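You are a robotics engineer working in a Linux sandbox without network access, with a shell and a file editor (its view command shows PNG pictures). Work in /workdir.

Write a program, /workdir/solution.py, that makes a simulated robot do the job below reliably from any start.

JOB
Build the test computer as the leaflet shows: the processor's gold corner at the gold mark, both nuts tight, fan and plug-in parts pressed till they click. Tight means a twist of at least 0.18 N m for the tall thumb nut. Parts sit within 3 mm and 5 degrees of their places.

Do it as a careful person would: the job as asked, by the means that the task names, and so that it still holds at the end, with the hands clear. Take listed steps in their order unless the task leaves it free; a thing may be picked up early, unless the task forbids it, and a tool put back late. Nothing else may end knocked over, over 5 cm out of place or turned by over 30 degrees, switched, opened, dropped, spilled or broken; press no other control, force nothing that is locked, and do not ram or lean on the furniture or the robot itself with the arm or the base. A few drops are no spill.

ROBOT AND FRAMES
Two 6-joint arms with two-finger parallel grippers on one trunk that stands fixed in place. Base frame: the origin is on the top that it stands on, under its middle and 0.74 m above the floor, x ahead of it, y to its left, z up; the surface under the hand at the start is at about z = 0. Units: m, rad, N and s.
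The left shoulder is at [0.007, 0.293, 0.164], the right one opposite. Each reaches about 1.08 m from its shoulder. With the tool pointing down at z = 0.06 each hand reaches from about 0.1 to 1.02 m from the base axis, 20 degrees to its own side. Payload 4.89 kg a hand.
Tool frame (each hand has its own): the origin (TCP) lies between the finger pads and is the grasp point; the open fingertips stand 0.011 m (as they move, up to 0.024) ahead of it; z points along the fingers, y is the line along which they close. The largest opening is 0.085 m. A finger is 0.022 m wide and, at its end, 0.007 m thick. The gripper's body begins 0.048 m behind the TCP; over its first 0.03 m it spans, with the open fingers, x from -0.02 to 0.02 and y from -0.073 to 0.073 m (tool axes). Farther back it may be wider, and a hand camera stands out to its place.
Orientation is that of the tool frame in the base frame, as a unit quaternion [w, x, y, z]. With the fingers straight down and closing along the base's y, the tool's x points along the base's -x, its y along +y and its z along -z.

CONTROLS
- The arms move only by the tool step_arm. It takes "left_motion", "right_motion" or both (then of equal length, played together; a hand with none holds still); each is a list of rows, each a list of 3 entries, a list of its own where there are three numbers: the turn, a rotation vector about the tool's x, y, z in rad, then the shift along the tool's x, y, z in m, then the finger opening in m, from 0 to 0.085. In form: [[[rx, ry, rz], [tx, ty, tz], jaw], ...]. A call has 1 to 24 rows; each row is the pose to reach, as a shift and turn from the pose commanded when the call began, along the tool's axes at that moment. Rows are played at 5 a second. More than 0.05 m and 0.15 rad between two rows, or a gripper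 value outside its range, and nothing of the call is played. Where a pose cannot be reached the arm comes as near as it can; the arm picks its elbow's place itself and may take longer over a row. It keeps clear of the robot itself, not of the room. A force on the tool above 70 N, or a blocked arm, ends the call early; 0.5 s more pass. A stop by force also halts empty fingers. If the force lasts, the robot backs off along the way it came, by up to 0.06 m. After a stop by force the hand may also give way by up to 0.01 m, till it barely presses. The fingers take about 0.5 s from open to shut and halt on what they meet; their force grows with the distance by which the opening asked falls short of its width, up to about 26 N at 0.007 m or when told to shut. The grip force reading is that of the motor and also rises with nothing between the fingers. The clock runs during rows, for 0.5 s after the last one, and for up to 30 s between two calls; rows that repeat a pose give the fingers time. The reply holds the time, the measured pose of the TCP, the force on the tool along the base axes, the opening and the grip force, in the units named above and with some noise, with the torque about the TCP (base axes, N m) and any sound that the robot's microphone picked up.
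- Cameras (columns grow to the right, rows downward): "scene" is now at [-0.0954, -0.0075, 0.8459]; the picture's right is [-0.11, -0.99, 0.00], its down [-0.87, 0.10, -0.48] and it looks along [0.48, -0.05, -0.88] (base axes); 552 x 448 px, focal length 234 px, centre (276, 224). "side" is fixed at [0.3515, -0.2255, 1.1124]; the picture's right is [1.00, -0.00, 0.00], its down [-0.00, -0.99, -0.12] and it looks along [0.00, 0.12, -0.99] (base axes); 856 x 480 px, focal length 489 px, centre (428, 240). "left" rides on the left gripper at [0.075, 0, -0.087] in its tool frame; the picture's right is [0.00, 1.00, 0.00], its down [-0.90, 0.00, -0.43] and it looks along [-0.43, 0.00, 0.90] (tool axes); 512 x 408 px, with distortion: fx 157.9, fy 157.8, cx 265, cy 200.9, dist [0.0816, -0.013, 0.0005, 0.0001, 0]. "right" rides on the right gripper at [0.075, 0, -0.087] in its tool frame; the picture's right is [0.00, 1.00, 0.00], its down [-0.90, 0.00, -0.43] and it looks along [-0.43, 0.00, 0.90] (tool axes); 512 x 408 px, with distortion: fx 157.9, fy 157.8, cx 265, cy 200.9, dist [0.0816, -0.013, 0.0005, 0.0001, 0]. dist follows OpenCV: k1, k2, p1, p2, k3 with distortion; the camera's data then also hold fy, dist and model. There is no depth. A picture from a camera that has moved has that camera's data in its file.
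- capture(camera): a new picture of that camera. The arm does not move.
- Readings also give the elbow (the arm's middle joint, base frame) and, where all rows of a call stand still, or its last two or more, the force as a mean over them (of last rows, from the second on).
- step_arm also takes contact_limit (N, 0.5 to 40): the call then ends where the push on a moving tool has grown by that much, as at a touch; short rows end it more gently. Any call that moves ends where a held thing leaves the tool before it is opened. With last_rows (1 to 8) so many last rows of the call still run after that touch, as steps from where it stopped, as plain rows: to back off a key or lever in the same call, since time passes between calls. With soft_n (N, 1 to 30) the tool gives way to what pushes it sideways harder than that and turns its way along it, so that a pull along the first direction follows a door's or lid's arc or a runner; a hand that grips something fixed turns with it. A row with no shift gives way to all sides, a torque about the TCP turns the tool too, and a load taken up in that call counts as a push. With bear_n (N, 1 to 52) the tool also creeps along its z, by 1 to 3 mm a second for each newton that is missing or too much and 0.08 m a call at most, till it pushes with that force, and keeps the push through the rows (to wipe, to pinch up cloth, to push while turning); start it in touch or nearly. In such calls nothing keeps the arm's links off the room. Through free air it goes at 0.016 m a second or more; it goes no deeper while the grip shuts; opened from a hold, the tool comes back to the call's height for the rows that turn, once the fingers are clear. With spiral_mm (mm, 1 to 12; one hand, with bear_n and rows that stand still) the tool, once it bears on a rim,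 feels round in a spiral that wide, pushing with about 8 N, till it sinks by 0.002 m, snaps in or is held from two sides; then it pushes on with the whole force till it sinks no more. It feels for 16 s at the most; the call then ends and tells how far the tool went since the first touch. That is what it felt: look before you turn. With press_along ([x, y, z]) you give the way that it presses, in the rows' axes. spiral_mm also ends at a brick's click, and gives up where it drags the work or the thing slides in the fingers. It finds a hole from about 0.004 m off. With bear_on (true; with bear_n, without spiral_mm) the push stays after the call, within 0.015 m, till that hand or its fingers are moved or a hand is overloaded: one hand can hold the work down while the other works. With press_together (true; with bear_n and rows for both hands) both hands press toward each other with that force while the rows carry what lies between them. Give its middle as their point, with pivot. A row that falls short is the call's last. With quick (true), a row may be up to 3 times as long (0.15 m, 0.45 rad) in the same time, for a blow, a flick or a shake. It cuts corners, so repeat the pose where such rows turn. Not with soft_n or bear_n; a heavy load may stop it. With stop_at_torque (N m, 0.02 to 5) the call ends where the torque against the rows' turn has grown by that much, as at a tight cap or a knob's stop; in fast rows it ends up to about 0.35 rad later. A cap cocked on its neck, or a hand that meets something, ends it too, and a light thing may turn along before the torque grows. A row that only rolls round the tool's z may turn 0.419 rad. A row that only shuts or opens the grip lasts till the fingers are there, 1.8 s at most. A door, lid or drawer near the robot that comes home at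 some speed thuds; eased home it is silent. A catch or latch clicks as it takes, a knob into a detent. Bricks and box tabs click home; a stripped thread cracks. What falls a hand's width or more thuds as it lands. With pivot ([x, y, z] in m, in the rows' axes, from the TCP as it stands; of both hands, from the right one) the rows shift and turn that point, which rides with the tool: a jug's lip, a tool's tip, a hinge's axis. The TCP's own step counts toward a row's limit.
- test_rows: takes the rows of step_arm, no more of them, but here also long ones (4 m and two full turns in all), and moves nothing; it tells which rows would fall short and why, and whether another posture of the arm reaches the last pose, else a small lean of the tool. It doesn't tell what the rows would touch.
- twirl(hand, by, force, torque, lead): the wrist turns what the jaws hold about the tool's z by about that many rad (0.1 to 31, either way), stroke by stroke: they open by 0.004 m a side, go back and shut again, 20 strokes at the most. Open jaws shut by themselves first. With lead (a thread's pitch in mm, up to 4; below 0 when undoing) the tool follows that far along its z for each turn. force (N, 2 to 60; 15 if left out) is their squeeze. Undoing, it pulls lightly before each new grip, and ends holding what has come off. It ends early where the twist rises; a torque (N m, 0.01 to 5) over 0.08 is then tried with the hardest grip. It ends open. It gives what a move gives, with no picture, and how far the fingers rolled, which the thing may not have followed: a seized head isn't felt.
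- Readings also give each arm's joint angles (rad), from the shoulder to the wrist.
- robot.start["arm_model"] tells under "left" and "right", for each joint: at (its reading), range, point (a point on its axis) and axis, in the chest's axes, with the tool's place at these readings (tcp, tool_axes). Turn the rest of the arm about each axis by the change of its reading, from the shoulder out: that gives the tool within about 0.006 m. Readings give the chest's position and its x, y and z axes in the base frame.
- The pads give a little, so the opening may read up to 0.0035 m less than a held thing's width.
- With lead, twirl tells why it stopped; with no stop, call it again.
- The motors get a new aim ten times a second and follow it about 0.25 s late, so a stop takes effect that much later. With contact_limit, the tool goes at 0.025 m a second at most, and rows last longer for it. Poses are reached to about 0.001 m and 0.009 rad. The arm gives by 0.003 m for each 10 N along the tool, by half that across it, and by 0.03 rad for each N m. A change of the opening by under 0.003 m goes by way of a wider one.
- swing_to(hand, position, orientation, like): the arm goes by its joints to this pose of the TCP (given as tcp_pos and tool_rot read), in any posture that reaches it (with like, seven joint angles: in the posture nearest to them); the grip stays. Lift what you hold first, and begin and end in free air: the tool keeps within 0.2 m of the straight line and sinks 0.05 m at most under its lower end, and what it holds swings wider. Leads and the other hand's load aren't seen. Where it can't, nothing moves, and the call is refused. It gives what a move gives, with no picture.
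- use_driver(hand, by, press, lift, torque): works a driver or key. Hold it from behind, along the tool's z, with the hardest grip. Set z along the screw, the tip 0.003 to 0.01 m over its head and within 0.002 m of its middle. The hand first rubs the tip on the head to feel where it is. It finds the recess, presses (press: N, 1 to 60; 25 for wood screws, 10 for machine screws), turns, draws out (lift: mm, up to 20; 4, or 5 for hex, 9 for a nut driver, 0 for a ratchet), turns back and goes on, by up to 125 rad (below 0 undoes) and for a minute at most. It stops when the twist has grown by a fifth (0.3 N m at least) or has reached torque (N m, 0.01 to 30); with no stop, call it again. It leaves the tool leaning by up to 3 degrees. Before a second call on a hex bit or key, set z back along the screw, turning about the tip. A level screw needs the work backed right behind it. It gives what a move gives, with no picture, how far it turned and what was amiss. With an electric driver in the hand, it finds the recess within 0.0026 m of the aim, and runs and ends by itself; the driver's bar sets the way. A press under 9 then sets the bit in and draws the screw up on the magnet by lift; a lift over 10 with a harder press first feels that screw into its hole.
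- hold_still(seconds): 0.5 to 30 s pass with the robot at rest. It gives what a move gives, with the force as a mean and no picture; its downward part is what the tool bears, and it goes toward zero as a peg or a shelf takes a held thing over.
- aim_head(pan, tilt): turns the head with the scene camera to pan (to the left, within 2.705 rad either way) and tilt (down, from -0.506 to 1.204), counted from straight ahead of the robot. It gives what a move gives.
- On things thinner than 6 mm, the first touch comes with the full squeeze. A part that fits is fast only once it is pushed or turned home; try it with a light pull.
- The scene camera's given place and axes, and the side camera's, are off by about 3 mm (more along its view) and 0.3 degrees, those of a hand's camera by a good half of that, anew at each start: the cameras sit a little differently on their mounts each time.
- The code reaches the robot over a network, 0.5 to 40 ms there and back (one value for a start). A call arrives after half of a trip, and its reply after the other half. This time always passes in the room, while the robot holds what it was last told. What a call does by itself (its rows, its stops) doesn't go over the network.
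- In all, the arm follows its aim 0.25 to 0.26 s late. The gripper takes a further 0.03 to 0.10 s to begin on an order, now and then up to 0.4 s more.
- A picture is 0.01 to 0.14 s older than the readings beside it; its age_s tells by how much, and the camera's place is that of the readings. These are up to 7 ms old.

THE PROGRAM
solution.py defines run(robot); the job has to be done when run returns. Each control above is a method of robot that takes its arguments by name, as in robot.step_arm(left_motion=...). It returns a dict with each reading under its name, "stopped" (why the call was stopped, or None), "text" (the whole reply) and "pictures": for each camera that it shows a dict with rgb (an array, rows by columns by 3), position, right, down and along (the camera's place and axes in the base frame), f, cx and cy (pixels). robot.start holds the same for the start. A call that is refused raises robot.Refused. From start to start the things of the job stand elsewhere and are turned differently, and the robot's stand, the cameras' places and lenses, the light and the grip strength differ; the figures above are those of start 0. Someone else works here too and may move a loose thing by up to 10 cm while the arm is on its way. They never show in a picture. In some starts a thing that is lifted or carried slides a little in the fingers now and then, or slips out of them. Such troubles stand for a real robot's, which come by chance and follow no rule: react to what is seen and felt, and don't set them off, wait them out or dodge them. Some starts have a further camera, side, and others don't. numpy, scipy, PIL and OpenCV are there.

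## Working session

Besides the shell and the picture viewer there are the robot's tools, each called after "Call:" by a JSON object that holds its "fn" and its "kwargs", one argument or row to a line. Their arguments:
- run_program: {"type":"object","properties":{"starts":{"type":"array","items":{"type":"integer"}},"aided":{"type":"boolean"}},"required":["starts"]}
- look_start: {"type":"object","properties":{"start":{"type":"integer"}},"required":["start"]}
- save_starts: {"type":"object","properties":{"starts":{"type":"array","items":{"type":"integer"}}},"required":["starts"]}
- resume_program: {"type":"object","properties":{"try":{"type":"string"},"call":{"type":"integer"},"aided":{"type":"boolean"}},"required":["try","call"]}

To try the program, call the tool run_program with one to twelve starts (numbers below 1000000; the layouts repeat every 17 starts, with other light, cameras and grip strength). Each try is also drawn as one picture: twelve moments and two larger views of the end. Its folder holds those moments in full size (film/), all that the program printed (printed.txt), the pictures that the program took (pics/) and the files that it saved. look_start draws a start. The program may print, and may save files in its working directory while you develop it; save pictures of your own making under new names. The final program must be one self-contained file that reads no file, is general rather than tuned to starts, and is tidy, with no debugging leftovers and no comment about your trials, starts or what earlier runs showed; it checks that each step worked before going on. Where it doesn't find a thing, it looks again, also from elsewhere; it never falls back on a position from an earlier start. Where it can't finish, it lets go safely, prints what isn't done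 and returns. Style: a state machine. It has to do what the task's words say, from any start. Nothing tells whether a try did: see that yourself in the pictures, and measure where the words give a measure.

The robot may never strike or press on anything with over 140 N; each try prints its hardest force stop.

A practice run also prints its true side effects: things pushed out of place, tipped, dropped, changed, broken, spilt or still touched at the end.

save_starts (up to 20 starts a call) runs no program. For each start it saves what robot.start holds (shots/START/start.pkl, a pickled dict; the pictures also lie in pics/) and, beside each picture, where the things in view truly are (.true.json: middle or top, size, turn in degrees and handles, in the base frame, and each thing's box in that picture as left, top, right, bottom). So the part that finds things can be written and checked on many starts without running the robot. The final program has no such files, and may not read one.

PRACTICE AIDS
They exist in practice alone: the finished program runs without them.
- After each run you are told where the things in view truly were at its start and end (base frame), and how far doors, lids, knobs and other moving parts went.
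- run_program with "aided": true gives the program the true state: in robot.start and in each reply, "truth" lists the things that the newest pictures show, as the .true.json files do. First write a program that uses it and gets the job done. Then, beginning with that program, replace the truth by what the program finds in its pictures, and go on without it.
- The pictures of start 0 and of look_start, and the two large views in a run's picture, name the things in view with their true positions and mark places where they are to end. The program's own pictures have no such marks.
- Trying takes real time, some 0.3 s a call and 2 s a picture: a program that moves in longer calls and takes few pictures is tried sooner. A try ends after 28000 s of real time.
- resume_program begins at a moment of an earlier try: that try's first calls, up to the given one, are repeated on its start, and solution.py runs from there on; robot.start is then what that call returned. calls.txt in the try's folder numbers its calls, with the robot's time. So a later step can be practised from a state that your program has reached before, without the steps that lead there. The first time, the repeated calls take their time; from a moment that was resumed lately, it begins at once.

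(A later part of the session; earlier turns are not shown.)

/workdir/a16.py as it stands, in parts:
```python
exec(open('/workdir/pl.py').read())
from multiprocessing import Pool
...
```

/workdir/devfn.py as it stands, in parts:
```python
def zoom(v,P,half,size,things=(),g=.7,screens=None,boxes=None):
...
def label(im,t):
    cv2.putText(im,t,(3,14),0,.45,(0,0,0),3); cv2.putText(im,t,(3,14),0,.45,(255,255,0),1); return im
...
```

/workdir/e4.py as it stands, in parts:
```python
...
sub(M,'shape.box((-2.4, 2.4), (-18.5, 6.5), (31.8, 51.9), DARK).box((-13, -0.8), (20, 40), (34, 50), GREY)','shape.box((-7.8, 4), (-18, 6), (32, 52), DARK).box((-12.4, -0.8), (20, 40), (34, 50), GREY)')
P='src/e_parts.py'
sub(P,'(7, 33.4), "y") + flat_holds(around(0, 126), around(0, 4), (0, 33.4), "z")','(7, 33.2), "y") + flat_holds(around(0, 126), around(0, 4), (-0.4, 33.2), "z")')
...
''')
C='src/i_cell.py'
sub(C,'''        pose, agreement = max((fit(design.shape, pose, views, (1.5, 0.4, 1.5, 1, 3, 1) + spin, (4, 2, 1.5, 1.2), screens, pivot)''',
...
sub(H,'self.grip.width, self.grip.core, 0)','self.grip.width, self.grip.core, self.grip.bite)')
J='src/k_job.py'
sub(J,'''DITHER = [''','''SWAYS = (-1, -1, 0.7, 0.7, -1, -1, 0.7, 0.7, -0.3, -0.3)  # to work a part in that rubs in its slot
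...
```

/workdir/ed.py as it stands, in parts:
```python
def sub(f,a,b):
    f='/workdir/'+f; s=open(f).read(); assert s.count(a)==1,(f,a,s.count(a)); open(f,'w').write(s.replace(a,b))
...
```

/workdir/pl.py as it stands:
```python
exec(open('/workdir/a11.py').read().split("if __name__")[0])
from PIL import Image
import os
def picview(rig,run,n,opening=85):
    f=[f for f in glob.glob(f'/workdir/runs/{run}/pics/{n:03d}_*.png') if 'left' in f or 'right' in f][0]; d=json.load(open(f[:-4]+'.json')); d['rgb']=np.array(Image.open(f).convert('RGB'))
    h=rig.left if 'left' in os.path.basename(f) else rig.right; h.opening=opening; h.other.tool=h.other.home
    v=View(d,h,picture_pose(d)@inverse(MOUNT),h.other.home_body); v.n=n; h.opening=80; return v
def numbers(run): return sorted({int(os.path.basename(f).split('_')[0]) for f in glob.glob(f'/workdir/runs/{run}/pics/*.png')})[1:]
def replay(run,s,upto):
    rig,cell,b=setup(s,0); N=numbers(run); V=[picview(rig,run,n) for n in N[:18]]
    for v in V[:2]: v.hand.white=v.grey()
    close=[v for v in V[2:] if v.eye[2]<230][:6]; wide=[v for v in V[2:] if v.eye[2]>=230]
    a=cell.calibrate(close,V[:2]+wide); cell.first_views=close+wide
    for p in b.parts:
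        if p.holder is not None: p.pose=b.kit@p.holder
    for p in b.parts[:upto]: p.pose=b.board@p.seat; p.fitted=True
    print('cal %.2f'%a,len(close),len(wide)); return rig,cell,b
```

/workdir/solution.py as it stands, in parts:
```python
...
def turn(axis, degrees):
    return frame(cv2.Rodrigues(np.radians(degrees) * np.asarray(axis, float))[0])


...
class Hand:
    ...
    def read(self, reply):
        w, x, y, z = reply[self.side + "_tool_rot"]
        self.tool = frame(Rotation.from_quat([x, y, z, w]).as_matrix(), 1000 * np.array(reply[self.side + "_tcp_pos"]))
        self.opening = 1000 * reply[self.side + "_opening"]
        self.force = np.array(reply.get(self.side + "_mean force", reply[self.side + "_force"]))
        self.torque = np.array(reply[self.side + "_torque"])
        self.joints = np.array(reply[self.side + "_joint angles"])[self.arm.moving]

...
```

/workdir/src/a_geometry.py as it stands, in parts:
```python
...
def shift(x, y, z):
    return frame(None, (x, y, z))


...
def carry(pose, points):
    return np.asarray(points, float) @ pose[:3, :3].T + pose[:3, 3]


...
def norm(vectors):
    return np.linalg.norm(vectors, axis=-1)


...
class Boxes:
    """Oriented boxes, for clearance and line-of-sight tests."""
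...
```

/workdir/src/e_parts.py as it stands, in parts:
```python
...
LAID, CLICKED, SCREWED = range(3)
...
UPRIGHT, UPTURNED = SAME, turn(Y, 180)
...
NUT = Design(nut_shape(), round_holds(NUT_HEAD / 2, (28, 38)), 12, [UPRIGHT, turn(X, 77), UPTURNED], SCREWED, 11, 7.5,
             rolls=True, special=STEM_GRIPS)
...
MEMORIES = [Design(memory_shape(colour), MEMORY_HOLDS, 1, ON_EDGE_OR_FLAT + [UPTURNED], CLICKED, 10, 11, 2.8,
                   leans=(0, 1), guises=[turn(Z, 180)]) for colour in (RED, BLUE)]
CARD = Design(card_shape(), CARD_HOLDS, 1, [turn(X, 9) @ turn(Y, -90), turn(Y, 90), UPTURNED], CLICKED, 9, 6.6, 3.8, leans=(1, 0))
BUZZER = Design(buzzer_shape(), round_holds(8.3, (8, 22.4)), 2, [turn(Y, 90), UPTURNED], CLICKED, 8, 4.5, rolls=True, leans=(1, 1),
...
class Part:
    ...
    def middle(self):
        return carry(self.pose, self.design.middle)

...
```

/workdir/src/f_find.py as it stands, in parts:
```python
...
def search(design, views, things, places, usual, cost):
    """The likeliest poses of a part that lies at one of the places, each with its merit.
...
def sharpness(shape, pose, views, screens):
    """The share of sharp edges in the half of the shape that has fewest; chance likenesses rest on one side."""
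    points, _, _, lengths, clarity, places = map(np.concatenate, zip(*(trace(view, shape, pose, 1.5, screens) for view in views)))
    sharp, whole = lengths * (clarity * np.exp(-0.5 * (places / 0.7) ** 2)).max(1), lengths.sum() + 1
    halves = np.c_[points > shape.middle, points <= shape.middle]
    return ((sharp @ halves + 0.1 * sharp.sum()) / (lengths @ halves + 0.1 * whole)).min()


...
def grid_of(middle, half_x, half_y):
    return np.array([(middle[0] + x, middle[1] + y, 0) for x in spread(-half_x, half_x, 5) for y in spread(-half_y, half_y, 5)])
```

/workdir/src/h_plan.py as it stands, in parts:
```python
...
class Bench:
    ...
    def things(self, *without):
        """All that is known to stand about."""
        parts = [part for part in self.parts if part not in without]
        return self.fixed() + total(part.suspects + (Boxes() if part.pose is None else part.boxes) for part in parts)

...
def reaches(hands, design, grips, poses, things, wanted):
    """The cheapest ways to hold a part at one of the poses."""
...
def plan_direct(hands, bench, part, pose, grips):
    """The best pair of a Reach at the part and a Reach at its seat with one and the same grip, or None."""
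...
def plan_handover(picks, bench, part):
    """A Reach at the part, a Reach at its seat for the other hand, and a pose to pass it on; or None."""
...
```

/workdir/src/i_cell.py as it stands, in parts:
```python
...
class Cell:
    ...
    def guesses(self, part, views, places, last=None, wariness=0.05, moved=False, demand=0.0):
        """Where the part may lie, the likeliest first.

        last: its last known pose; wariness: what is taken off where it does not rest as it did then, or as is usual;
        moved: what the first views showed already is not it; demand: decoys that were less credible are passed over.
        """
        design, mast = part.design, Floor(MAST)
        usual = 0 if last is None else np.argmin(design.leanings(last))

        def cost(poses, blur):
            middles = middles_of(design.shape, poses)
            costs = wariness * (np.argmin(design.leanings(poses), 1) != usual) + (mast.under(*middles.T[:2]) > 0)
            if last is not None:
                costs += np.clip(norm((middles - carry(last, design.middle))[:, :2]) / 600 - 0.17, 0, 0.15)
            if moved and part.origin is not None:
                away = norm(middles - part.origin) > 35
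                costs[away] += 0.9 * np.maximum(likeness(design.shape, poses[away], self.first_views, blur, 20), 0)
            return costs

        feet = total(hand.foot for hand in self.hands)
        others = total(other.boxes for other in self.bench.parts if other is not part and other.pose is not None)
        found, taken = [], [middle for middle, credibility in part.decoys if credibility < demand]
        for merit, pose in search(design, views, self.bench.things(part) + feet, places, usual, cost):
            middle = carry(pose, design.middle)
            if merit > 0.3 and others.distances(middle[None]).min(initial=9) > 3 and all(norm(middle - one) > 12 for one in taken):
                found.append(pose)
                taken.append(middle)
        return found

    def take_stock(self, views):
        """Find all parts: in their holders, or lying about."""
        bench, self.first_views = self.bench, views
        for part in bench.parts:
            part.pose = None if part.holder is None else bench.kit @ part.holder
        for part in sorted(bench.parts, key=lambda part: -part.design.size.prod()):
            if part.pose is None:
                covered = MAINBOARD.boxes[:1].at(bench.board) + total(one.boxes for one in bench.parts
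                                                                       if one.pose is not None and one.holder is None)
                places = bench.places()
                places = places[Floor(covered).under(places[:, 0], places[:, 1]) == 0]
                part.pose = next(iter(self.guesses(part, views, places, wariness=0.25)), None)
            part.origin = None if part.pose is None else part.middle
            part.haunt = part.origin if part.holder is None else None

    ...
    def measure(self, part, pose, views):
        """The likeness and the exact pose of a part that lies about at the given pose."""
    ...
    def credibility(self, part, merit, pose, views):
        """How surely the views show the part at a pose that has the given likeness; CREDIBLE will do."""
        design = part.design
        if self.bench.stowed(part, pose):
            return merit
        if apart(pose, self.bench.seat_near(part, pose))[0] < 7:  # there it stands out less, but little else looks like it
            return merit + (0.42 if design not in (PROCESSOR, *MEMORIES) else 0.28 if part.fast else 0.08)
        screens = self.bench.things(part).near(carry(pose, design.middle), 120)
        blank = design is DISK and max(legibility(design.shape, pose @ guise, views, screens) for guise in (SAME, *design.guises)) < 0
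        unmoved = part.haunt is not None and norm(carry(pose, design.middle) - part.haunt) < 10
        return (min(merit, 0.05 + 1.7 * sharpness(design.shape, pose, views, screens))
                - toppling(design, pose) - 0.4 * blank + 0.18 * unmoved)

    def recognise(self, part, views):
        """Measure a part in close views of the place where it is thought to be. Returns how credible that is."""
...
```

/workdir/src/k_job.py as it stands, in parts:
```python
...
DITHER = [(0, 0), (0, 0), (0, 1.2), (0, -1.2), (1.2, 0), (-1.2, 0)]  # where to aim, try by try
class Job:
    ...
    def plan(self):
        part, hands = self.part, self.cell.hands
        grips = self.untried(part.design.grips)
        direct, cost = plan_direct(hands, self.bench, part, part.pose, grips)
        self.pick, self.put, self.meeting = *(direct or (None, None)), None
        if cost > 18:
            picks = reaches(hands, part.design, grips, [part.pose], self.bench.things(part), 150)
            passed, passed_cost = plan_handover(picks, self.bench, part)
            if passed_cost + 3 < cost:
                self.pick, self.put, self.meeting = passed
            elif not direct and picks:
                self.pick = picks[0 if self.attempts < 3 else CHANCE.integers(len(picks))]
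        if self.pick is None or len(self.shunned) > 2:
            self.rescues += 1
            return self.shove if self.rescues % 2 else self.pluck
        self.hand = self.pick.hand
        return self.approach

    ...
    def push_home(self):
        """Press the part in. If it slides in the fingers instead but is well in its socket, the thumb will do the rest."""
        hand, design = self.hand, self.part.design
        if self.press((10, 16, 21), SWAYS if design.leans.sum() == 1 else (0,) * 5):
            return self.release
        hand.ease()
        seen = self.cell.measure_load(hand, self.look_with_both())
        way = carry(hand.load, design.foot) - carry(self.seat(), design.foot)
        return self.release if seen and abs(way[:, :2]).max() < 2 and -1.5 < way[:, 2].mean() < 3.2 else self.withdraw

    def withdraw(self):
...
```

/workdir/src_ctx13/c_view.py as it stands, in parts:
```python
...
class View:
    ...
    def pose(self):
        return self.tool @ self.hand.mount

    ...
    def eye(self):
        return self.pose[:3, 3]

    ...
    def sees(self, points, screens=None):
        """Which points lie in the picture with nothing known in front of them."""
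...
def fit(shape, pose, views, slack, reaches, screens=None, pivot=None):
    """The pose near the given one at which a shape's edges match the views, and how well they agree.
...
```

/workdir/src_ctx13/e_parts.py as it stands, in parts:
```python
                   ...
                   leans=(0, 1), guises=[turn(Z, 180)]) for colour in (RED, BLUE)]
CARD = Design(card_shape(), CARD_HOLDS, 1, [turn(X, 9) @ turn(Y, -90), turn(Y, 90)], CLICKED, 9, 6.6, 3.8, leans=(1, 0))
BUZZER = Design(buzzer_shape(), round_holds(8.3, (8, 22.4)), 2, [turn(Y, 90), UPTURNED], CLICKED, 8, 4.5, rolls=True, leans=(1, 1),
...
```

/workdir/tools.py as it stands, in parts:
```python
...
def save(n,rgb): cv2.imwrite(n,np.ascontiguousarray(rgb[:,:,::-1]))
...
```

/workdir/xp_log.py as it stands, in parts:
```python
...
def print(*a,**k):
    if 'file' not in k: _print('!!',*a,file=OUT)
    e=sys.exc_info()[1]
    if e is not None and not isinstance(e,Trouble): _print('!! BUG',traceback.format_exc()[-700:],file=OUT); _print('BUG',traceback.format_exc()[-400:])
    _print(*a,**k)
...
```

```bash
cd /workdir && python3 - <<'E'
from ed import *
sub('src/e_parts.py','''turn(Y, 90), UPTURNED], CLICKED, 9, 6.6''','''turn(Y, 90)], CLICKED, 9, 6.6''')
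sub('src/k_job.py','''        return self.release if seen and abs(way[:, :2]).max() < 2 and -1.5 < way[:, 2].mean() < 3.2 else self.withdraw
''','''        highest = 2.2 if design in MEMORIES and self.misses < len(DITHER) else 3.2  # a module falls over in the mouth of its slot
        return self.release if seen and abs(way[:, :2]).max() < 2 and -1.5 < way[:, 2].mean() < highest else self.withdraw
''')
E
sh mk.sh; export OMP_NUM_THREADS=1 OPENBLAS_NUM_THREADS=1; timeout 150 python3 fake.py 3 2>&1 | head -8; cat src/[a-z]_*.py > solution.py; cp solution.py final_v3.py; python3 -c "compile(open('solution.py').read(),'s','exec')"; awk 'length>140' solution.py | wc -l; md5sum solution.py; diff final_v2.py final_v3.py
```

```text
The test computer is built.
3 sim 705 pics 134 cpu 35
0
9aedf6f9a5048e05da7882a5ec794bff  solution.py
2575c2575,2576
<         return self.release if seen and abs(way[:, :2]).max() < 2 and -1.5 < way[:, 2].mean() < 3.2 else self.withdraw
---
>         highest = 2.2 if design in MEMORIES and self.misses < len(DITHER) else 3.2  # a module falls over in the mouth of its slot
>         return self.release if seen and abs(way[:, :2]).max() < 2 and -1.5 < way[:, 2].mean() < highest else self.withdraw
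```

Call:
{"fn": "run_program", "kwargs": {
  "starts": [117,118,119,120,122]
}}

```text
start 117: the program ran to its end; ended at 763 s after 420 calls; force stops 0; side effects: none; picture: runs/032_start117/film.png
truly, at the start (base frame, m): salvaged processor middle [0.265, 0.205, 0.02], turned -90.0 degrees; copper block middle [0.265, 0.275, 0.022], turned -90.0 degrees; finned cooler middle [0.558, 0.297, 0.023], turned 137.0 degrees; backup battery middle [0.49, -0.255, 0.021], turned 69.0 degrees; tall thumb nut middle [0.443, 0.25, 0.027], turned -121.0 degrees; tall thumb nut middle [0.354, 0.323, 0.027], turned 153.0 degrees; cooling fan middle [0.319, 0.415, 0.013], turned -31.0 degrees; memory module middle [0.315, -0.214, 0.025], turned -90.0 degrees; memory module middle [0.315, -0.174, 0.025], turned -90.0 degrees; memory module middle [0.314, -0.254, 0.025], turned -90.0 degrees; memory module middle [0.315, -0.294, 0.025], turned -90.0 degrees; network card middle [0.412, -0.281, 0.019], turned 147.0 degrees; buzzer middle [0.448, 0.452, 0.009], turned -133.0 degrees; disk drive middle [0.45, 0.34, 0.058], turned -90.0 degrees; leaflet middle [0.651, -0.004, 0.133], turned -90.0 degrees; computer kitting board middle [0.375, 0.015, 0.016], turned -90.0 degrees
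truly, at the end (base frame, m): salvaged processor middle [0.365, 0.044, 0.028], turned -90.0 degrees; copper block middle [0.365, 0.044, 0.035], turned -90.0 degrees; finned cooler middle [0.365, 0.043, 0.057], turned 90.0 degrees; backup battery middle [0.49, -0.255, 0.021], turned 69.0 degrees; tall thumb nut middle [0.468, 0.175, 0.018], turned 10.0 degrees; tall thumb nut middle [0.365, 0.091, 0.063], turned 35.0 degrees; cooling fan middle [0.319, 0.415, 0.013], turned -31.0 degrees; memory module middle [0.315, -0.214, 0.025], turned -90.0 degrees; memory module middle [0.315, -0.174, 0.025], turned -90.0 degrees; memory module middle [0.315, -0.254, 0.025], turned -90.0 degrees; memory module middle [0.315, -0.294, 0.025], turned -90.0 degrees; network card middle [0.412, -0.281, 0.019], turned 147.0 degrees; buzzer middle [0.448, 0.452, 0.009], turned -133.0 degrees; disk drive middle [0.45, 0.34, 0.058], turned -90.0 degrees; computer test bed middle [0.33, 0.016, 0.031], turned -90.0 degrees; scrap tray middle [0.245, 0.695, 0.013], turned -92.0 degrees
nut 2: it is not to be seen
Not done: nut 2, fan, memory module 1, memory module 2, memory module 3, memory module 4, network card, buzzer, battery, disk drive

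start 118: the program ran to its end; ended at 1434 s after 822 calls; force stops 0; side effects: none; picture: runs/032_start118/film.png
truly, at the start (base frame, m): salvaged processor middle [0.265, 0.105, 0.02], turned -90.0 degrees; copper block middle [0.265, 0.175, 0.022], turned -90.0 degrees; finned cooler middle [0.201, 0.309, 0.019], turned -108.0 degrees; backup battery middle [0.47, -0.482, 0.016], turned 117.0 degrees; tall thumb nut middle [0.481, 0.05, 0.027], turned 162.0 degrees; tall thumb nut middle [0.379, 0.163, 0.027], turned -134.0 degrees; cooling fan middle [0.352, 0.23, 0.024], turned -147.0 degrees; memory module middle [0.315, -0.314, 0.025], turned -90.0 degrees; memory module middle [0.315, -0.274, 0.025], turned -90.0 degrees; memory module middle [0.315, -0.354, 0.025], turned -90.0 degrees; memory module middle [0.315, -0.394, 0.025], turned -90.0 degrees; network card middle [0.457, -0.372, 0.016], turned 22.0 degrees; buzzer middle [0.537, 0.105, 0.008], turned 94.0 degrees; disk drive middle [0.45, 0.24, 0.058], turned -90.0 degrees; leaflet middle [0.668, -0.049, 0.133], turned -93.0 degrees; computer test bed middle [0.33, -0.085, 0.031], turned -90.0 degrees
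truly, at the end (base frame, m): salvaged processor middle [0.365, -0.056, 0.028], turned -90.0 degrees; copper block middle [0.365, -0.056, 0.035], turned -90.0 degrees; finned cooler middle [0.364, -0.056, 0.057], turned -90.0 degrees; backup battery middle [0.259, -0.049, 0.031], turned -90.0 degrees; tall thumb nut middle [0.364, -0.009, 0.063], turned 71.0 degrees; tall thumb nut middle [0.364, -0.103, 0.063], turned 160.0 degrees; cooling fan middle [0.364, -0.056, 0.076], turned 90.0 degrees; memory module middle [0.332, -0.142, 0.039], turned -90.0 degrees; memory module middle [0.331, -0.162, 0.039], turned -90.0 degrees; memory module middle [0.332, -0.182, 0.039], turned -90.0 degrees; memory module middle [0.332, -0.203, 0.039], turned -90.0 degrees; network card middle [0.295, -0.039, 0.049], turned -90.0 degrees; buzzer middle [0.268, -0.117, 0.033], turned 90.0 degrees; disk drive middle [0.357, 0.033, 0.07], turned -90.0 degrees; scrap tray middle [0.245, 0.595, 0.013], turned -92.0 degrees; red thumb nut middle [0.375, 0.672, 0.083], turned -90.0 degrees
processor: the left hand was stopped on its way
cooler: it has slipped in the fingers, or out of them
nut 2: the left hand was stopped on its way
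The test computer is built.

start 119: the program ran to its end; ended at 1817 s after 1184 calls; force stops 0; side effects: none; picture: runs/032_start119/film.png
truly, at the start (base frame, m): salvaged processor middle [0.265, 0.105, 0.02], turned -90.0 degrees; copper block middle [0.265, 0.175, 0.022], turned -90.0 degrees; finned cooler middle [0.176, -0.074, 0.019], turned -108.0 degrees; backup battery middle [0.356, -0.438, 0.019], turned -13.0 degrees; tall thumb nut middle [0.386, 0.081, 0.027], turned -56.0 degrees; tall thumb nut middle [0.467, 0.146, 0.027], turned 149.0 degrees; cooling fan middle [0.367, 0.185, 0.021], turned -54.0 degrees; memory module middle [0.315, -0.314, 0.025], turned -90.0 degrees; memory module middle [0.315, -0.274, 0.025], turned -90.0 degrees; memory module middle [0.315, -0.354, 0.025], turned -90.0 degrees; memory module middle [0.315, -0.394, 0.025], turned -90.0 degrees; network card middle [0.573, -0.41, 0.006], turned 25.0 degrees; buzzer middle [0.182, 0.061, 0.008], turned 117.0 degrees; disk drive middle [0.45, 0.24, 0.058], turned -90.0 degrees; leaflet middle [0.65, -0.057, 0.133], turned -91.0 degrees; computer kitting board middle [0.375, -0.085, 0.016], turned -90.0 degrees
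truly, at the end (base frame, m): salvaged processor middle [0.364, -0.057, 0.028], turned -91.0 degrees; copper block middle [0.364, -0.057, 0.035], turned -90.0 degrees; finned cooler middle [0.365, -0.058, 0.057], turned -90.0 degrees; backup battery middle [0.259, -0.051, 0.031], turned 90.0 degrees; tall thumb nut middle [0.364, -0.01, 0.063], turned -142.0 degrees; tall thumb nut middle [0.364, -0.104, 0.063], turned 136.0 degrees; cooling fan middle [0.365, -0.058, 0.076], turned 180.0 degrees; memory module middle [0.331, -0.143, 0.039], turned -90.0 degrees; memory module middle [0.331, -0.164, 0.039], turned -90.0 degrees; memory module middle [0.331, -0.184, 0.039], turned -90.0 degrees; memory module middle [0.331, -0.203, 0.039], turned -90.0 degrees; network card middle [0.295, -0.04, 0.049], turned -90.0 degrees; buzzer middle [0.268, -0.118, 0.033], turned 90.0 degrees; disk drive middle [0.357, 0.032, 0.07], turned -90.0 degrees; scrap tray middle [0.245, 0.595, 0.013], turned -92.0 degrees; red thumb nut middle [0.375, 0.672, 0.083], turned -90.0 degrees
nut 2: the left hand was stopped on its way
nut 2: the fingers met something
The test computer is built.

start 120: the program ran to its end; ended at 1361 s after 822 calls; force stops 0; side effects: none; picture: runs/032_start120/film.png
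truly, at the start (base frame, m): salvaged processor middle [0.215, 0.155, 0.02], turned -90.0 degrees; copper block middle [0.215, 0.225, 0.022], turned -90.0 degrees; finned cooler middle [0.435, 0.123, 0.027], turned 102.0 degrees; backup battery middle [0.223, -0.4, 0.019], turned 16.0 degrees; tall thumb nut middle [0.365, 0.155, 0.027], turned 90.0 degrees; tall thumb nut middle [0.435, 0.238, 0.027], turned 44.0 degrees; cooling fan middle [0.344, 0.389, 0.008], turned 171.0 degrees; memory module middle [0.265, -0.264, 0.025], turned -90.0 degrees; memory module middle [0.265, -0.224, 0.025], turned -90.0 degrees; memory module middle [0.265, -0.304, 0.025], turned -90.0 degrees; memory module middle [0.265, -0.344, 0.025], turned -90.0 degrees; network card middle [0.345, -0.396, 0.014], turned 154.0 degrees; buzzer middle [0.136, 0.206, 0.008], turned 77.0 degrees; disk drive middle [0.4, 0.29, 0.058], turned -90.0 degrees; leaflet middle [0.612, -0.026, 0.133], turned -94.0 degrees
truly, at the end (base frame, m): salvaged processor middle [0.315, -0.006, 0.028], turned -89.0 degrees; copper block middle [0.315, -0.007, 0.035], turned -90.0 degrees; finned cooler middle [0.316, -0.006, 0.057], turned 90.0 degrees; backup battery middle [0.209, 0.0, 0.031], turned -90.0 degrees; tall thumb nut middle [0.315, -0.053, 0.063], turned -2.0 degrees; tall thumb nut middle [0.315, 0.041, 0.063], turned -38.0 degrees; cooling fan middle [0.316, -0.006, 0.076], turned 0.0 degrees; memory module middle [0.282, -0.092, 0.039], turned -90.0 degrees; memory module middle [0.282, -0.113, 0.039], turned -90.0 degrees; memory module middle [0.282, -0.133, 0.039], turned -90.0 degrees; memory module middle [0.282, -0.152, 0.039], turned -90.0 degrees; network card middle [0.245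, 0.011, 0.049], turned -90.0 degrees; buzzer middle [0.219, -0.067, 0.033], turned 90.0 degrees; disk drive middle [0.308, 0.083, 0.07], turned -90.0 degrees; scrap tray middle [0.195, 0.645, 0.013], turned -92.0 degrees; red thumb nut middle [0.325, 0.722, 0.083], turned -90.0 degrees
buzzer: it has slipped in the fingers, or out of them
The test computer is built.

start 122: the program ran to its end; ended at 1068 s after 592 calls; force stops 0; side effects: none; picture: runs/032_start122/film.png
truly, at the start (base frame, m): salvaged processor middle [0.265, 0.105, 0.02], turned -90.0 degrees; copper block middle [0.265, 0.175, 0.022], turned -90.0 degrees; finned cooler middle [0.34, 0.14, 0.037], turned -90.0 degrees; backup battery middle [0.503, -0.268, 0.019], turned -127.0 degrees; tall thumb nut middle [0.476, 0.006, 0.027], turned 73.0 degrees; tall thumb nut middle [0.445, 0.159, 0.027], turned -76.0 degrees; cooling fan middle [0.374, 0.259, 0.021], turned 177.0 degrees; memory module middle [0.315, -0.314, 0.025], turned -90.0 degrees; memory module middle [0.315, -0.274, 0.025], turned -90.0 degrees; memory module middle [0.315, -0.354, 0.025], turned -90.0 degrees; memory module middle [0.315, -0.394, 0.025], turned -90.0 degrees; network card middle [0.457, -0.379, 0.015], turned -143.0 degrees; buzzer middle [0.453, 0.331, 0.009], turned -174.0 degrees; disk drive middle [0.45, 0.24, 0.058], turned -90.0 degrees; leaflet middle [0.668, -0.061, 0.133], turned -91.0 degrees
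truly, at the end (base frame, m): salvaged processor middle [0.365, -0.057, 0.028], turned -90.0 degrees; copper block middle [0.365, -0.057, 0.035], turned -90.0 degrees; finned cooler middle [0.364, -0.056, 0.057], turned -90.0 degrees; backup battery middle [0.258, -0.05, 0.031], turned -90.0 degrees; tall thumb nut middle [0.364, -0.01, 0.063], turned 101.0 degrees; tall thumb nut middle [0.365, -0.104, 0.063], turned 171.0 degrees; cooling fan middle [0.364, -0.056, 0.076], turned 91.0 degrees; memory module middle [0.332, -0.143, 0.039], turned -90.0 degrees; memory module middle [0.332, -0.162, 0.039], turned -90.0 degrees; memory module middle [0.332, -0.183, 0.039], turned -90.0 degrees; memory module middle [0.332, -0.203, 0.039], turned -90.0 degrees; network card middle [0.295, -0.039, 0.049], turned -90.0 degrees; buzzer middle [0.269, -0.118, 0.033], turned 90.0 degrees; disk drive middle [0.357, 0.032, 0.07], turned -90.0 degrees; scrap tray middle [0.245, 0.595, 0.013], turned -92.0 degrees; red thumb nut middle [0.375, 0.672, 0.083], turned -90.0 degrees
The test computer is built.
```

```bash
cd /workdir && cat > a17.py <<'E'
exec(open('/workdir/pl.py').read())
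run='032_start117'; rig,cell,b=replay(run,117,4); p=b.parts[4]
N=numbers(run); mid=np.array([468,175,18.]); V={n:picview(rig,run,n) for n in N if n>230}
print([(n,tuple(V[n].eye.round(0).astype(int).tolist())) for n in V][:22])
good=[n for n,v in V.items() if v.sees(mid[None],Boxes())[0]]; print(good)
near=sorted(good,key=lambda n:norm(V[n].eye-mid))[:8]; near=sorted(set(good[:4]+near))[:12]
ims=[label(zoom(V[n],mid,40,300,[],1),str(n)) for n in near]; ims+=[ims[0]*0]*(12-len(ims))
save('v/a.png',np.vstack([np.hstack(ims[:4]),np.hstack(ims[4:8]),np.hstack(ims[8:])]))
for k in range(0,len(near)-1,2):
    W=[V[n] for n in near[k:k+2]]
    G=cell.guesses(p,W,grid_of(mid,20,20))
    if G:
        p.pose=G[0]; p.haunt=None; c=cell.recognise(p,W); m,T=cell.measure(p,p.pose,W)
        print(near[k:k+2],'cred %.2f merit %.2f sharp %.2f'%(c,m,sharpness(p.design.shape,T,W,b.things(p))),p.middle,p.pose[:3,2],flush=True)
    else: print(near[k:k+2],'none')
E
export OMP_NUM_THREADS=1 OPENBLAS_NUM_THREADS=1; timeout 120 python3 a17.py
```

```text
cal 0.79 6 10
[(233, (440, 365, 258)), (235, (279, 464, 258)), (239, (440, -37, 257)), (241, (280, -137, 255)), (243, (439, -236, 257)), (245, (280, -335, 255)), (247, (441, -436, 256)), (251, (415, 328, 182)), (253, (519, 266, 182)), (255, (516, 318, 169)), (257, (395, 318, 168)), (260, (223, -215, 168)), (262, (221, -95, 168)), (264, (285, -104, 169)), (266, (183, -165, 168)), (270, (569, 164, 260)), (272, (570, 365, 258)), (274, (690, 466, 258)), (277, (570, -36, 257)), (279, (531, -236, 255)), (281, (651, -334, 255)), (283, (571, -436, 254))]
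[233, 239, 270, 299, 301, 306, 308, 310, 312, 315, 317, 328, 332, 334, 338, 345, 348, 350, 352, 355, 357, 369, 374, 384, 387, 389, 392, 400, 402, 404, 406, 417, 419, 421, 426, 440, 444, 446, 449, 452]
[233, 239] cred 0.23 merit 0.58 sharp 0.11 [500.08 186.84  18.82] [0.95 0.01 0.32]
[270, 299] cred 0.49 merit 0.50 sharp 0.66 [466.85 173.87  18.09] [ 0.37 -0.9   0.22]
[301, 369] cred 0.51 merit 0.49 sharp 0.66 [467.03 174.19  18.84] [ 0.37 -0.9   0.23]
[374, 404] cred 0.45 merit 0.45 sharp 0.61 [467.03 173.77  18.48] [ 0.38 -0.9   0.22]
[440, 444] cred 0.66 merit 0.66 sharp 0.58 [467.34 173.99  18.47] [ 0.37 -0.9   0.24]
[446, 449] cred 0.45 merit 0.45 sharp 0.61 [467.1  173.88  18.52] [ 0.36 -0.91  0.22]
```

View /workdir/v/a.png

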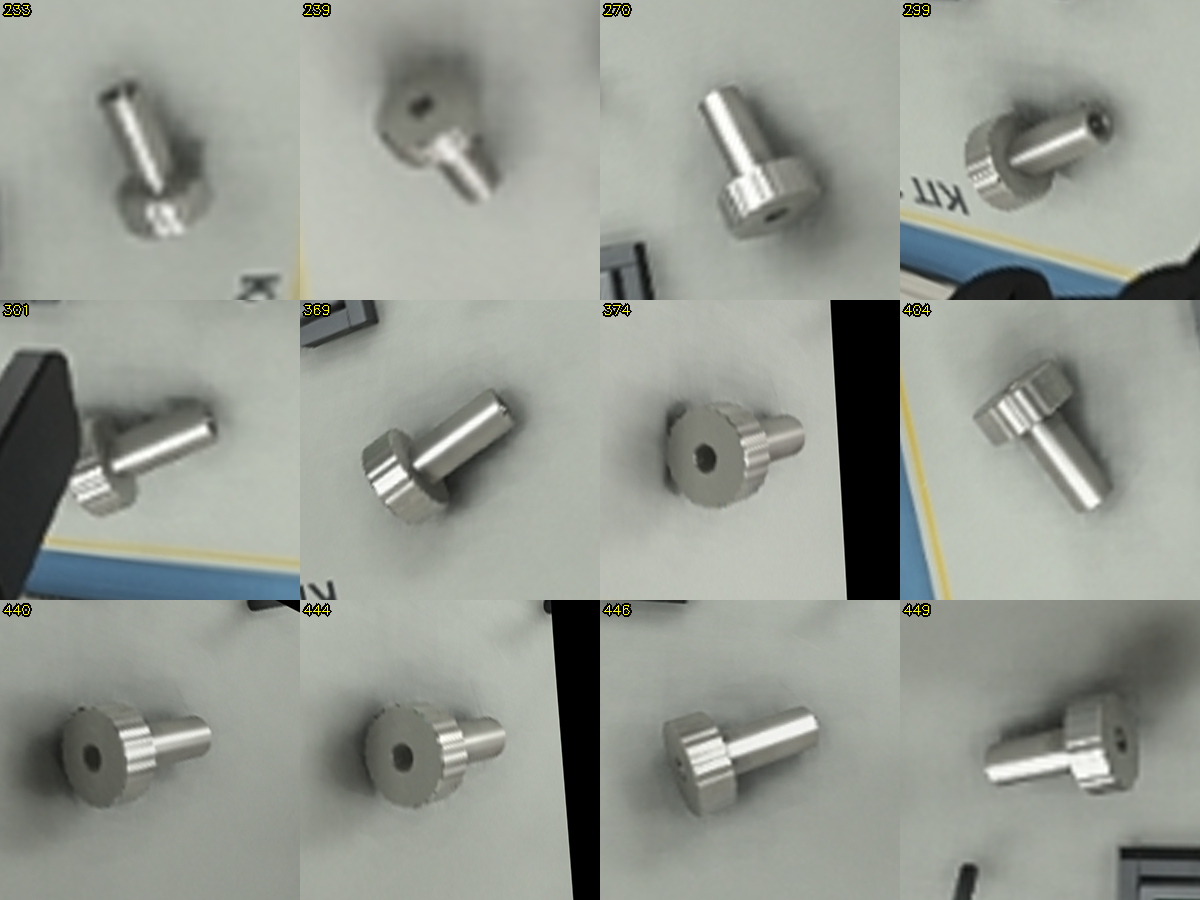

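```bash
cd /workdir && cat > a18.py <<'E'
exec(open('/workdir/pl.py').read())
run=sys.argv[1]; s=int(run.split('start')[1]); lo=int(sys.argv[2]); rig,cell,b=replay(run,s,4); p=b.parts[4]
N=[n for n in numbers(run) if n>lo]; t0=time.time(); k=0
while k<len(N)-1 and time.time()-t0<75:
    W=[picview(rig,run,n) for n in N[k:k+2]]
    if max(v.eye[2] for v in W)>215 or not 60<norm(W[0].eye-W[1].eye)<150: k+=1; continue
    k+=2
    hit=np.mean([v.eye+(v.tool@v.hand.mount)[:3,2]*(20-v.eye[2])/(v.tool@v.hand.mount)[2,2] for v in W],0)
    p.pose=None; G=cell.guesses(p,W,grid_of(hit,70,70))
    for g in G[:2]:
        m,T=cell.measure(p,g,W); print(N[k-2],'merit %.2f sharp %.2f'%(m,sharpness(p.design.shape,T,W,b.things(p))),carry(T,p.design.middle).round(0),flush=True)
E
export OMP_NUM_THREADS=1 OPENBLAS_NUM_THREADS=1; (timeout 100 python3 a18.py 032_start117 245 > /tmp/o1 2>&1 &); timeout 100 python3 a18.py 029_start116 215 > /tmp/o2 2>&1; sleep 2; echo "117 (true 467,174)"; cat /tmp/o1 | tr '\n' ';'; echo; echo "116 (true 356,206 / 371,198)"; cat /tmp/o2 | tr '\n' ';'
```

```text
117 (true 467,174)
cal 0.79 6 10;251 merit 0.09 sharp 0.16 [507. 349.  35.];251 merit 0.43 sharp 0.12 [446. 364.  27.];255 merit 0.55 sharp 0.09 [472. 363.  26.];255 merit 0.65 sharp 0.15 [497. 359.  35.];260 merit 0.49 sharp 0.14 [ 243. -155.   21.];260 merit 0.25 sharp 0.26 [ 243. -132.   26.];264 merit 0.40 sharp 0.05 [ 335. -138.   24.];264 merit 0.21 sharp 0.08 [ 304. -138.   21.];286 merit 0.33 sharp 0.26 [ 289. -138.   22.];286 merit 0.41 sharp 0.12 [ 258. -155.   22.];290 merit 0.33 sharp 0.25 [ 273. -138.   21.];290 merit 0.16 sharp 0.16 [ 344. -154.   36.];294 merit 0.27 sharp 0.15 [ 360. -146.   25.];294 merit 0.37 sharp 0.14 [ 376. -160.   26.];299 merit 0.46 sharp 0.05 [381. 335.  20.];299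 merit 0.42 sharp 0.12 [448. 361.  45.];326 merit 0.72 sharp 0.19 [506. -64.  24.];326 merit 0.53 sharp 0.14 [505. -41.  21.];330 merit 0.30 sharp 0.13 [500. -54.  18.];330 merit 0.22 sharp 0.14 [500. -73.  18.];334 merit 0.68 sharp 0.16 [506. -67.  23.];334 merit 0.64 sharp 0.20 [506. -22.  19.];338 merit 0.59 sharp 0.21 [ 402. -203.   27.];338 merit 0.48 sharp 0.08 [ 414. -155.   23.];366 merit 0.51 sharp 0.10 [500. 360.  20.];366 merit 0.43 sharp 0.09 [501. 309.  19.];372 merit 0.58 sharp 0.14 [500. -60.  18.];372 merit 0.72 sharp 0.11 [500.  18.  21.];377 merit 0.76 sharp 0.13 [514. 365.  22.];377 merit 0.64 sharp 0.09 [448. 372.  24.];400 merit 0.86 sharp 0.17 [476. 320.  27.];400 merit 0.38 sharp 0.09 [453. 317.  39.];404 merit 0.54 sharp 0.07 [337. 162.  29.];404 merit 0.32 sharp 0.21 [269. 170.  18.];410 merit 0.69 sharp 0.20 [ 382. -195.   26.];410 merit 0.67 sharp 0.27 [ 369. -183.   38.];440 merit 0.68 sharp 0.15 [500.  22.  21.];440 merit 0.52 sharp 0.13 [501.  37.  17.];444 merit 0.61 sharp 0.14 [500.  42.  20.];444 merit 0.34 sharp 0.15 [501. 104.  16.];449 merit 0.51 sharp 0.15 [509.  96.  25.];449 merit 0.47 sharp 0.14 [509.  58.  25.];455 merit 0.40 sharp 0.35 [ 242. -120.   33.];455 merit 0.44 sharp 0.15 [ 364. -193.   28.];459 merit 0.27 sharp 0.16 [ 240. -230.   22.];459 merit 0.47 sharp 0.12 [ 337. -135.   28.];
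116 (true 356,206 / 371,198)
cal 0.74 6 10;227 merit 0.44 sharp 0.09 [385.  87.  26.];227 merit 0.37 sharp 0.05 [268. 117.  21.];231 merit 0.43 sharp 0.06 [281. 114.  19.];231 merit 0.51 sharp 0.04 [237. 118.  22.];235 merit 0.44 sharp 0.13 [300. 304.  24.];235 merit 0.75 sharp 0.74 [356. 206.  27.];239 merit 0.84 sharp 0.21 [398. 296.  24.];239 merit 0.66 sharp 0.72 [356. 206.  27.];268 merit 0.46 sharp 0.59 [356. 206.  26.];268 merit 0.21 sharp 0.07 [328. 248.  22.];273 merit 0.73 sharp 0.24 [400.   8.  16.];273 merit 0.51 sharp 0.15 [399. -59.  21.];278 merit 0.61 sharp 0.19 [404.  -1.  22.];278 merit 0.49 sharp 0.04 [350. -54.  23.];283 merit 0.67 sharp 0.13 [265. 256.  46.];283 merit 0.58 sharp 0.07 [194. 299.  18.];306 merit 0.36 sharp 0.12 [ 183. -204.   35.];306 merit 0.09 sharp 0.11 [ 277. -197.   28.];318 merit 0.84 sharp 0.22 [398. 296.  23.];318 merit 0.63 sharp 0.72 [356. 206.  27.];322 merit 0.73 sharp 0.77 [356. 206.  26.];322 merit 0.33 sharp 0.04 [388. 189.  23.];327 merit 0.57 sharp 0.64 [356. 206.  27.];327 merit 0.48 sharp 0.22 [397. 289.  30.];332 merit 0.72 sharp 0.74 [356. 206.  28.];332 merit 0.24 sharp 0.10 [402. 104.  20.];365 merit 0.58 sharp 0.14 [ 400. -111.   18.];365 merit 0.65 sharp 0.15 [400. -80.  19.];372 merit 0.32 sharp 0.18 [ 225. -194.   20.];372 merit 0.22 sharp 0.20 [ 288. -249.   26.];376 merit 0.19 sharp 0.23 [ 149. -248.   22.];376 merit 0.42 sharp 0.18 [ 149. -210.   17.];382 merit 0.30 sharp 0.12 [400.  88.  20.];382 merit 0.38 sharp 0.04 [400. 136.  19.];413 merit 0.71 sharp 0.72 [357. 205.  26.];413 merit 0.38 sharp 0.03 [390. 120.  22.];417 merit 0.36 sharp 0.06 [294. 122.  24.];417 merit 0.56 sharp 0.61 [356. 206.  27.];437 merit 0.59 sharp 0.59 [372. 199.  26.];437 merit 0.30 sharp 0.11 [307. 127.  24.];441 merit 0.76 sharp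 0.80 [372. 199.  26.];441 merit 0.13 sharp 0.05 [288. 252.  22.];446 merit 0.66 sharp 0.70 [371. 199.  28.];446 merit 0.53 sharp 0.08 [395.  94.  21.];461 merit 0.59 sharp 0.69 [372. 198.  27.];461 merit 0.24 sharp 0.17 [387. 197.  25.];479 merit 0.78 sharp 0.80 [372. 199.  26.];479 merit 0.39 sharp 0.11 [396. 259.  22.];484 merit 0.62 sharp 0.68 [372. 198.  27.];484 merit 0.37 sharp 0.03 [397. 103.  20.];497 merit 0.59 sharp 0.13 [401. 295.  28.];497 merit 0.64 sharp 0.71 [372. 198.  26.];515 merit 0.72 sharp 0.81 [370. 199.  26.];515 merit 0.62 sharp 0.14 [396. 270.  20.];520 merit 0.47 sharp 0.59 [370. 198.  28.];520 merit 0.46 sharp 0.08 [404. 200.  21.];532 merit 0.53 sharp 0.60 [372. 198.  25.];532 merit 0.44 sharp 0.16 [390. 172.  22.];548 merit 0.74 sharp 0.76 [370. 198.  25.];548 merit 0.50 sharp 0.11 [396. 259.  21.];552 merit 0.63 sharp 0.69 [370. 198.  27.];552 merit 0.25 sharp 0.07 [405. 199.  20.];566 merit 0.57 sharp 0.65 [371. 198.  25.];566 merit 0.21 sharp 0.15 [405. 200.  18.];580 merit 0.45 sharp 0.05 [395. 242.  21.];580 merit 0.53 sharp 0.57 [370. 197.  27.];585 merit 0.60 sharp 0.68 [371. 197.  26.];585 merit 0.21 sharp 0.18 [386. 194.  25.];598 merit 0.50 sharp 0.65 [372. 197.  25.];598 merit 0.36 sharp 0.17 [390. 171.  23.];603 merit 0.71 sharp 0.77 [371. 197.  26.];603 merit 0.58 sharp 0.06 [396. 168.  20.];619 merit 0.42 sharp 0.14 [396. 183.  22.];619 merit 0.44 sharp 0.07 [397. 168.  21.];623 merit 0.54 sharp 0.65 [371. 197.  27.];623 merit 0.41 sharp 0.20 [390. 174.  23.];628 merit 0.56 sharp 0.69 [372. 197.  25.];628 merit 0.21 sharp 0.17 [387. 195.  25.];642 merit 0.75 sharp 0.76 [370. 197.  26.];642 merit 0.64 sharp 0.06 [396. 231.  21.];648 merit 0.55 sharp 0.65 [371. 197.  27.];648 merit 0.27 sharp 0.16 [387. 197.  26.];660 merit 0.61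 sharp 0.66 [371. 196.  27.];660 merit 0.41 sharp 0.14 [387. 195.  24.];673 merit 0.51 sharp 0.08 [395. 170.  21.];673 merit 0.63 sharp 0.61 [370. 197.  25.];677 merit 0.61 sharp 0.65 [371. 197.  26.];677 merit 0.36 sharp 0.02 [356. 105.  24.];693 merit 0.74 sharp 0.79 [371. 197.  26.];693 merit 0.60 sharp 0.09 [396. 171.  21.];698 merit 0.57 sharp 0.17 [397. 291.  30.];698 merit 0.55 sharp 0.09 [396. 270.  21.];711 merit 0.61 sharp 0.65 [372. 197.  25.];711 merit 0.25 sharp 0.18 [388. 199.  23.];726 merit 0.70 sharp 0.77 [370. 197.  26.];726 merit 0.46 sharp 0.04 [396. 159.  22.];
```

```bash
cd /workdir && python3 - <<'E'
from ed import *
sub('src/i_cell.py','''        for merit, pose in search(design, views, self.bench.things(part) + feet, places, usual, cost):
''','''        likely = search(design, views, self.bench.things(part) + feet, places, usual, cost)
        for merit, pose in sorted(((merit + self.gleam(part, pose, views), pose) for merit, pose in likely), key=lambda pair: -pair[0]):
''')
sub('src/i_cell.py','''    def take_stock(self, views):
''','''    def gleam(self, part, pose, views):
        """What sharp edges add to the likeness of a nut, which mirrors the ground and so differs little from it."""
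        if part.design is not NUT:
            return 0
        views = sorted(views, key=lambda view: norm(view.eye - pose[:3, 3]))
        screens = self.bench.things(part).near(carry(pose, NUT.middle), 120)
        views = [view for view in views if view.sees(carry(pose, NUT.middle)[None], screens)[0]][:4]
        if len(views) < 2:
            return 0
        pose = fit(NUT.shape, pose, views, (2, 2, 2, 4, 4, 0.01), (3, 2, 1.5, 1.2), screens, pose @ shift(*NUT.middle))[0]
        return 2 * max(0, sharpness(NUT.shape, pose, views, screens) - 0.35)

    def take_stock(self, views):
''')
sub('src/i_cell.py','''        return (min(merit, 0.05 + 1.7 * sharpness(''','''        return (min(merit + self.gleam(part, pose, views), 0.05 + 1.7 * sharpness(''')
E
cat > a19.py <<'E'
exec(open('/workdir/pl.py').read())
run='032_start117'; rig,cell,b=replay(run,117,4); p=b.parts[4]
N=numbers(run); E={n:picview(rig,run,n) for n in N if 195<n<460}
def show(tag,G,W,t): print(tag,'%.0fs'%(time.time()-t),[(tuple(carry(T,p.design.middle).round(0).astype(int).tolist()),round(float(cell.gleam(p,T,W)),2)) for T in G[:5]],flush=True)
if sys.argv[1]=='a':
    print([(n,tuple(v.eye.round(0).astype(int).tolist())) for n,v in E.items() if n<236])
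    hi=[n for n,v in E.items() if v.eye[2]>240]; print(hi)
    p.origin=np.array([443,250,27.]); last=shift(443,250,8)
    for tag,ns,places,mv in (('sweep1',[n for n in hi if n<250],b.places(240),True),('sweep2',[n for n in hi if 265<n<286],b.places(490),True),('sweep4',[n for n in hi if 340<n<365],b.places(240),True)):
        t=time.time(); W=[E[n] for n in ns]; p.pose=None; show(tag+str(ns),cell.guesses(p,W,places,moved=mv,demand=0.6),W,t)
else:
    ns=[n for n,v in E.items() if n<226 and 205<v.eye[2]<240][-4:]; W=[E[n] for n in ns]; t=time.time(); p.origin=np.array([443,250,27.]); p.pose=None
    show('round'+str(ns),cell.guesses(p,W,grid_of((443,250),180,180),shift(443,250,8),0.08,True,0.7),W,t)
    for ns in ((301,369),(374,404),(446,449)):
        W=[E[n] for n in ns]; p.pose=None; p.pose=cell.guesses(p,W,grid_of((467,174),20,20))[0]; print(ns,'%.2f'%cell.recognise(p,W),p.middle,flush=True)
    t=time.time(); d,c=plan_direct(rig.hands,b,p,p.pose,p.design.grips); picks=reaches(rig.hands,p.design,p.design.grips,[p.pose],b.things(p),150); print('direct',c,len(picks),'handover',plan_handover(picks,b,p)[1],time.time()-t,flush=True)
    for q in b.parts: q.pose=None; q.fitted=False
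    t=time.time(); cell.take_stock(cell.first_views); print('stock %.0fs'%(time.time()-t),[(q.name,q.middle.round(0)) for q in b.parts if q.holder is None and q.pose is not None])
E
export OMP_NUM_THREADS=1 OPENBLAS_NUM_THREADS=1; (timeout 110 python3 a19.py a > /tmp/o1 2>&1 &); timeout 110 python3 a19.py b > /tmp/o2 2>&1; sleep 3; cat /tmp/o1 /tmp/o2
```

```text
cal 0.79 6 10
[(199, (310, 36, 230)), (201, (480, 198, 179)), (203, (376, 258, 180)), (205, (387, 196, 218)), (207, (497, 195, 218)), (209, (497, 306, 218)), (211, (388, 306, 218)), (214, (443, 381, 181)), (216, (563, 381, 181)), (218, (542, 414, 166)), (220, (438, 354, 167)), (222, (440, 299, 165)), (224, (379, 402, 164)), (226, (281, 65, 259)), (228, (440, 165, 259)), (230, (280, 265, 257)), (233, (440, 365, 258)), (235, (279, 464, 258))]
[226, 228, 230, 233, 235, 239, 241, 243, 245, 247, 270, 272, 274, 277, 279, 281, 283, 303, 306, 308, 310, 312, 315, 317, 319, 321, 323, 343, 345, 348, 350, 352, 355, 357, 359, 361, 363, 382, 384, 387, 389, 392, 394, 397, 415, 417, 419, 421, 423, 426, 428, 432, 434, 436]
sweep1[226, 228, 230, 233, 235, 239, 241, 243, 245, 247] 16s [((500, 27, 19), 0.0), ((475, 317, 25), 0.0), ((457, 303, 19), 0.0), ((475, 373, 19), 0.0)]
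sweep2[270, 272, 274, 277, 279, 281, 283] 9s [((277, -202, 26), 0.0), ((290, -163, 37), 0.0), ((282, -240, 26), 0.0), ((327, -144, 24), 0.0), ((358, 284, 20), 0.0)]
sweep4[343, 345, 348, 350, 352, 355, 357, 359, 361, 363] 9s [((500, 320, 20), 0.0), ((500, -52, 20), 0.0), ((265, -159, 25), 0.0), ((382, 167, 21), 0.0)]
cal 0.79 6 10
round[205, 207, 209, 211] 7s [((502, 345, 25), 0.0), ((318, 155, 23), 0.0), ((368, 70, 92), 0.0), ((442, 371, 25), 0.0)]
(301, 369) 1.07 [467.05 174.25  18.81]
(374, 404) 1.06 [467.05 173.81  18.5 ]
(446, 449) 0.97 [467.18 173.84  18.76]
direct 19.596777830628483 262 handover 23.08112618658937 20.292038679122925
stock 38s [('cooler', array([558., 296.,  23.])), ('nut 1', array([353., 321.,  26.])), ('nut 2', array([442., 249.,  27.])), ('fan', array([318., 414.,  13.])), ('network card', array([ 411., -282.,   19.])), ('buzzer', array([447., 450.,   9.])), ('battery', array([ 490., -256.,   20.]))]
```

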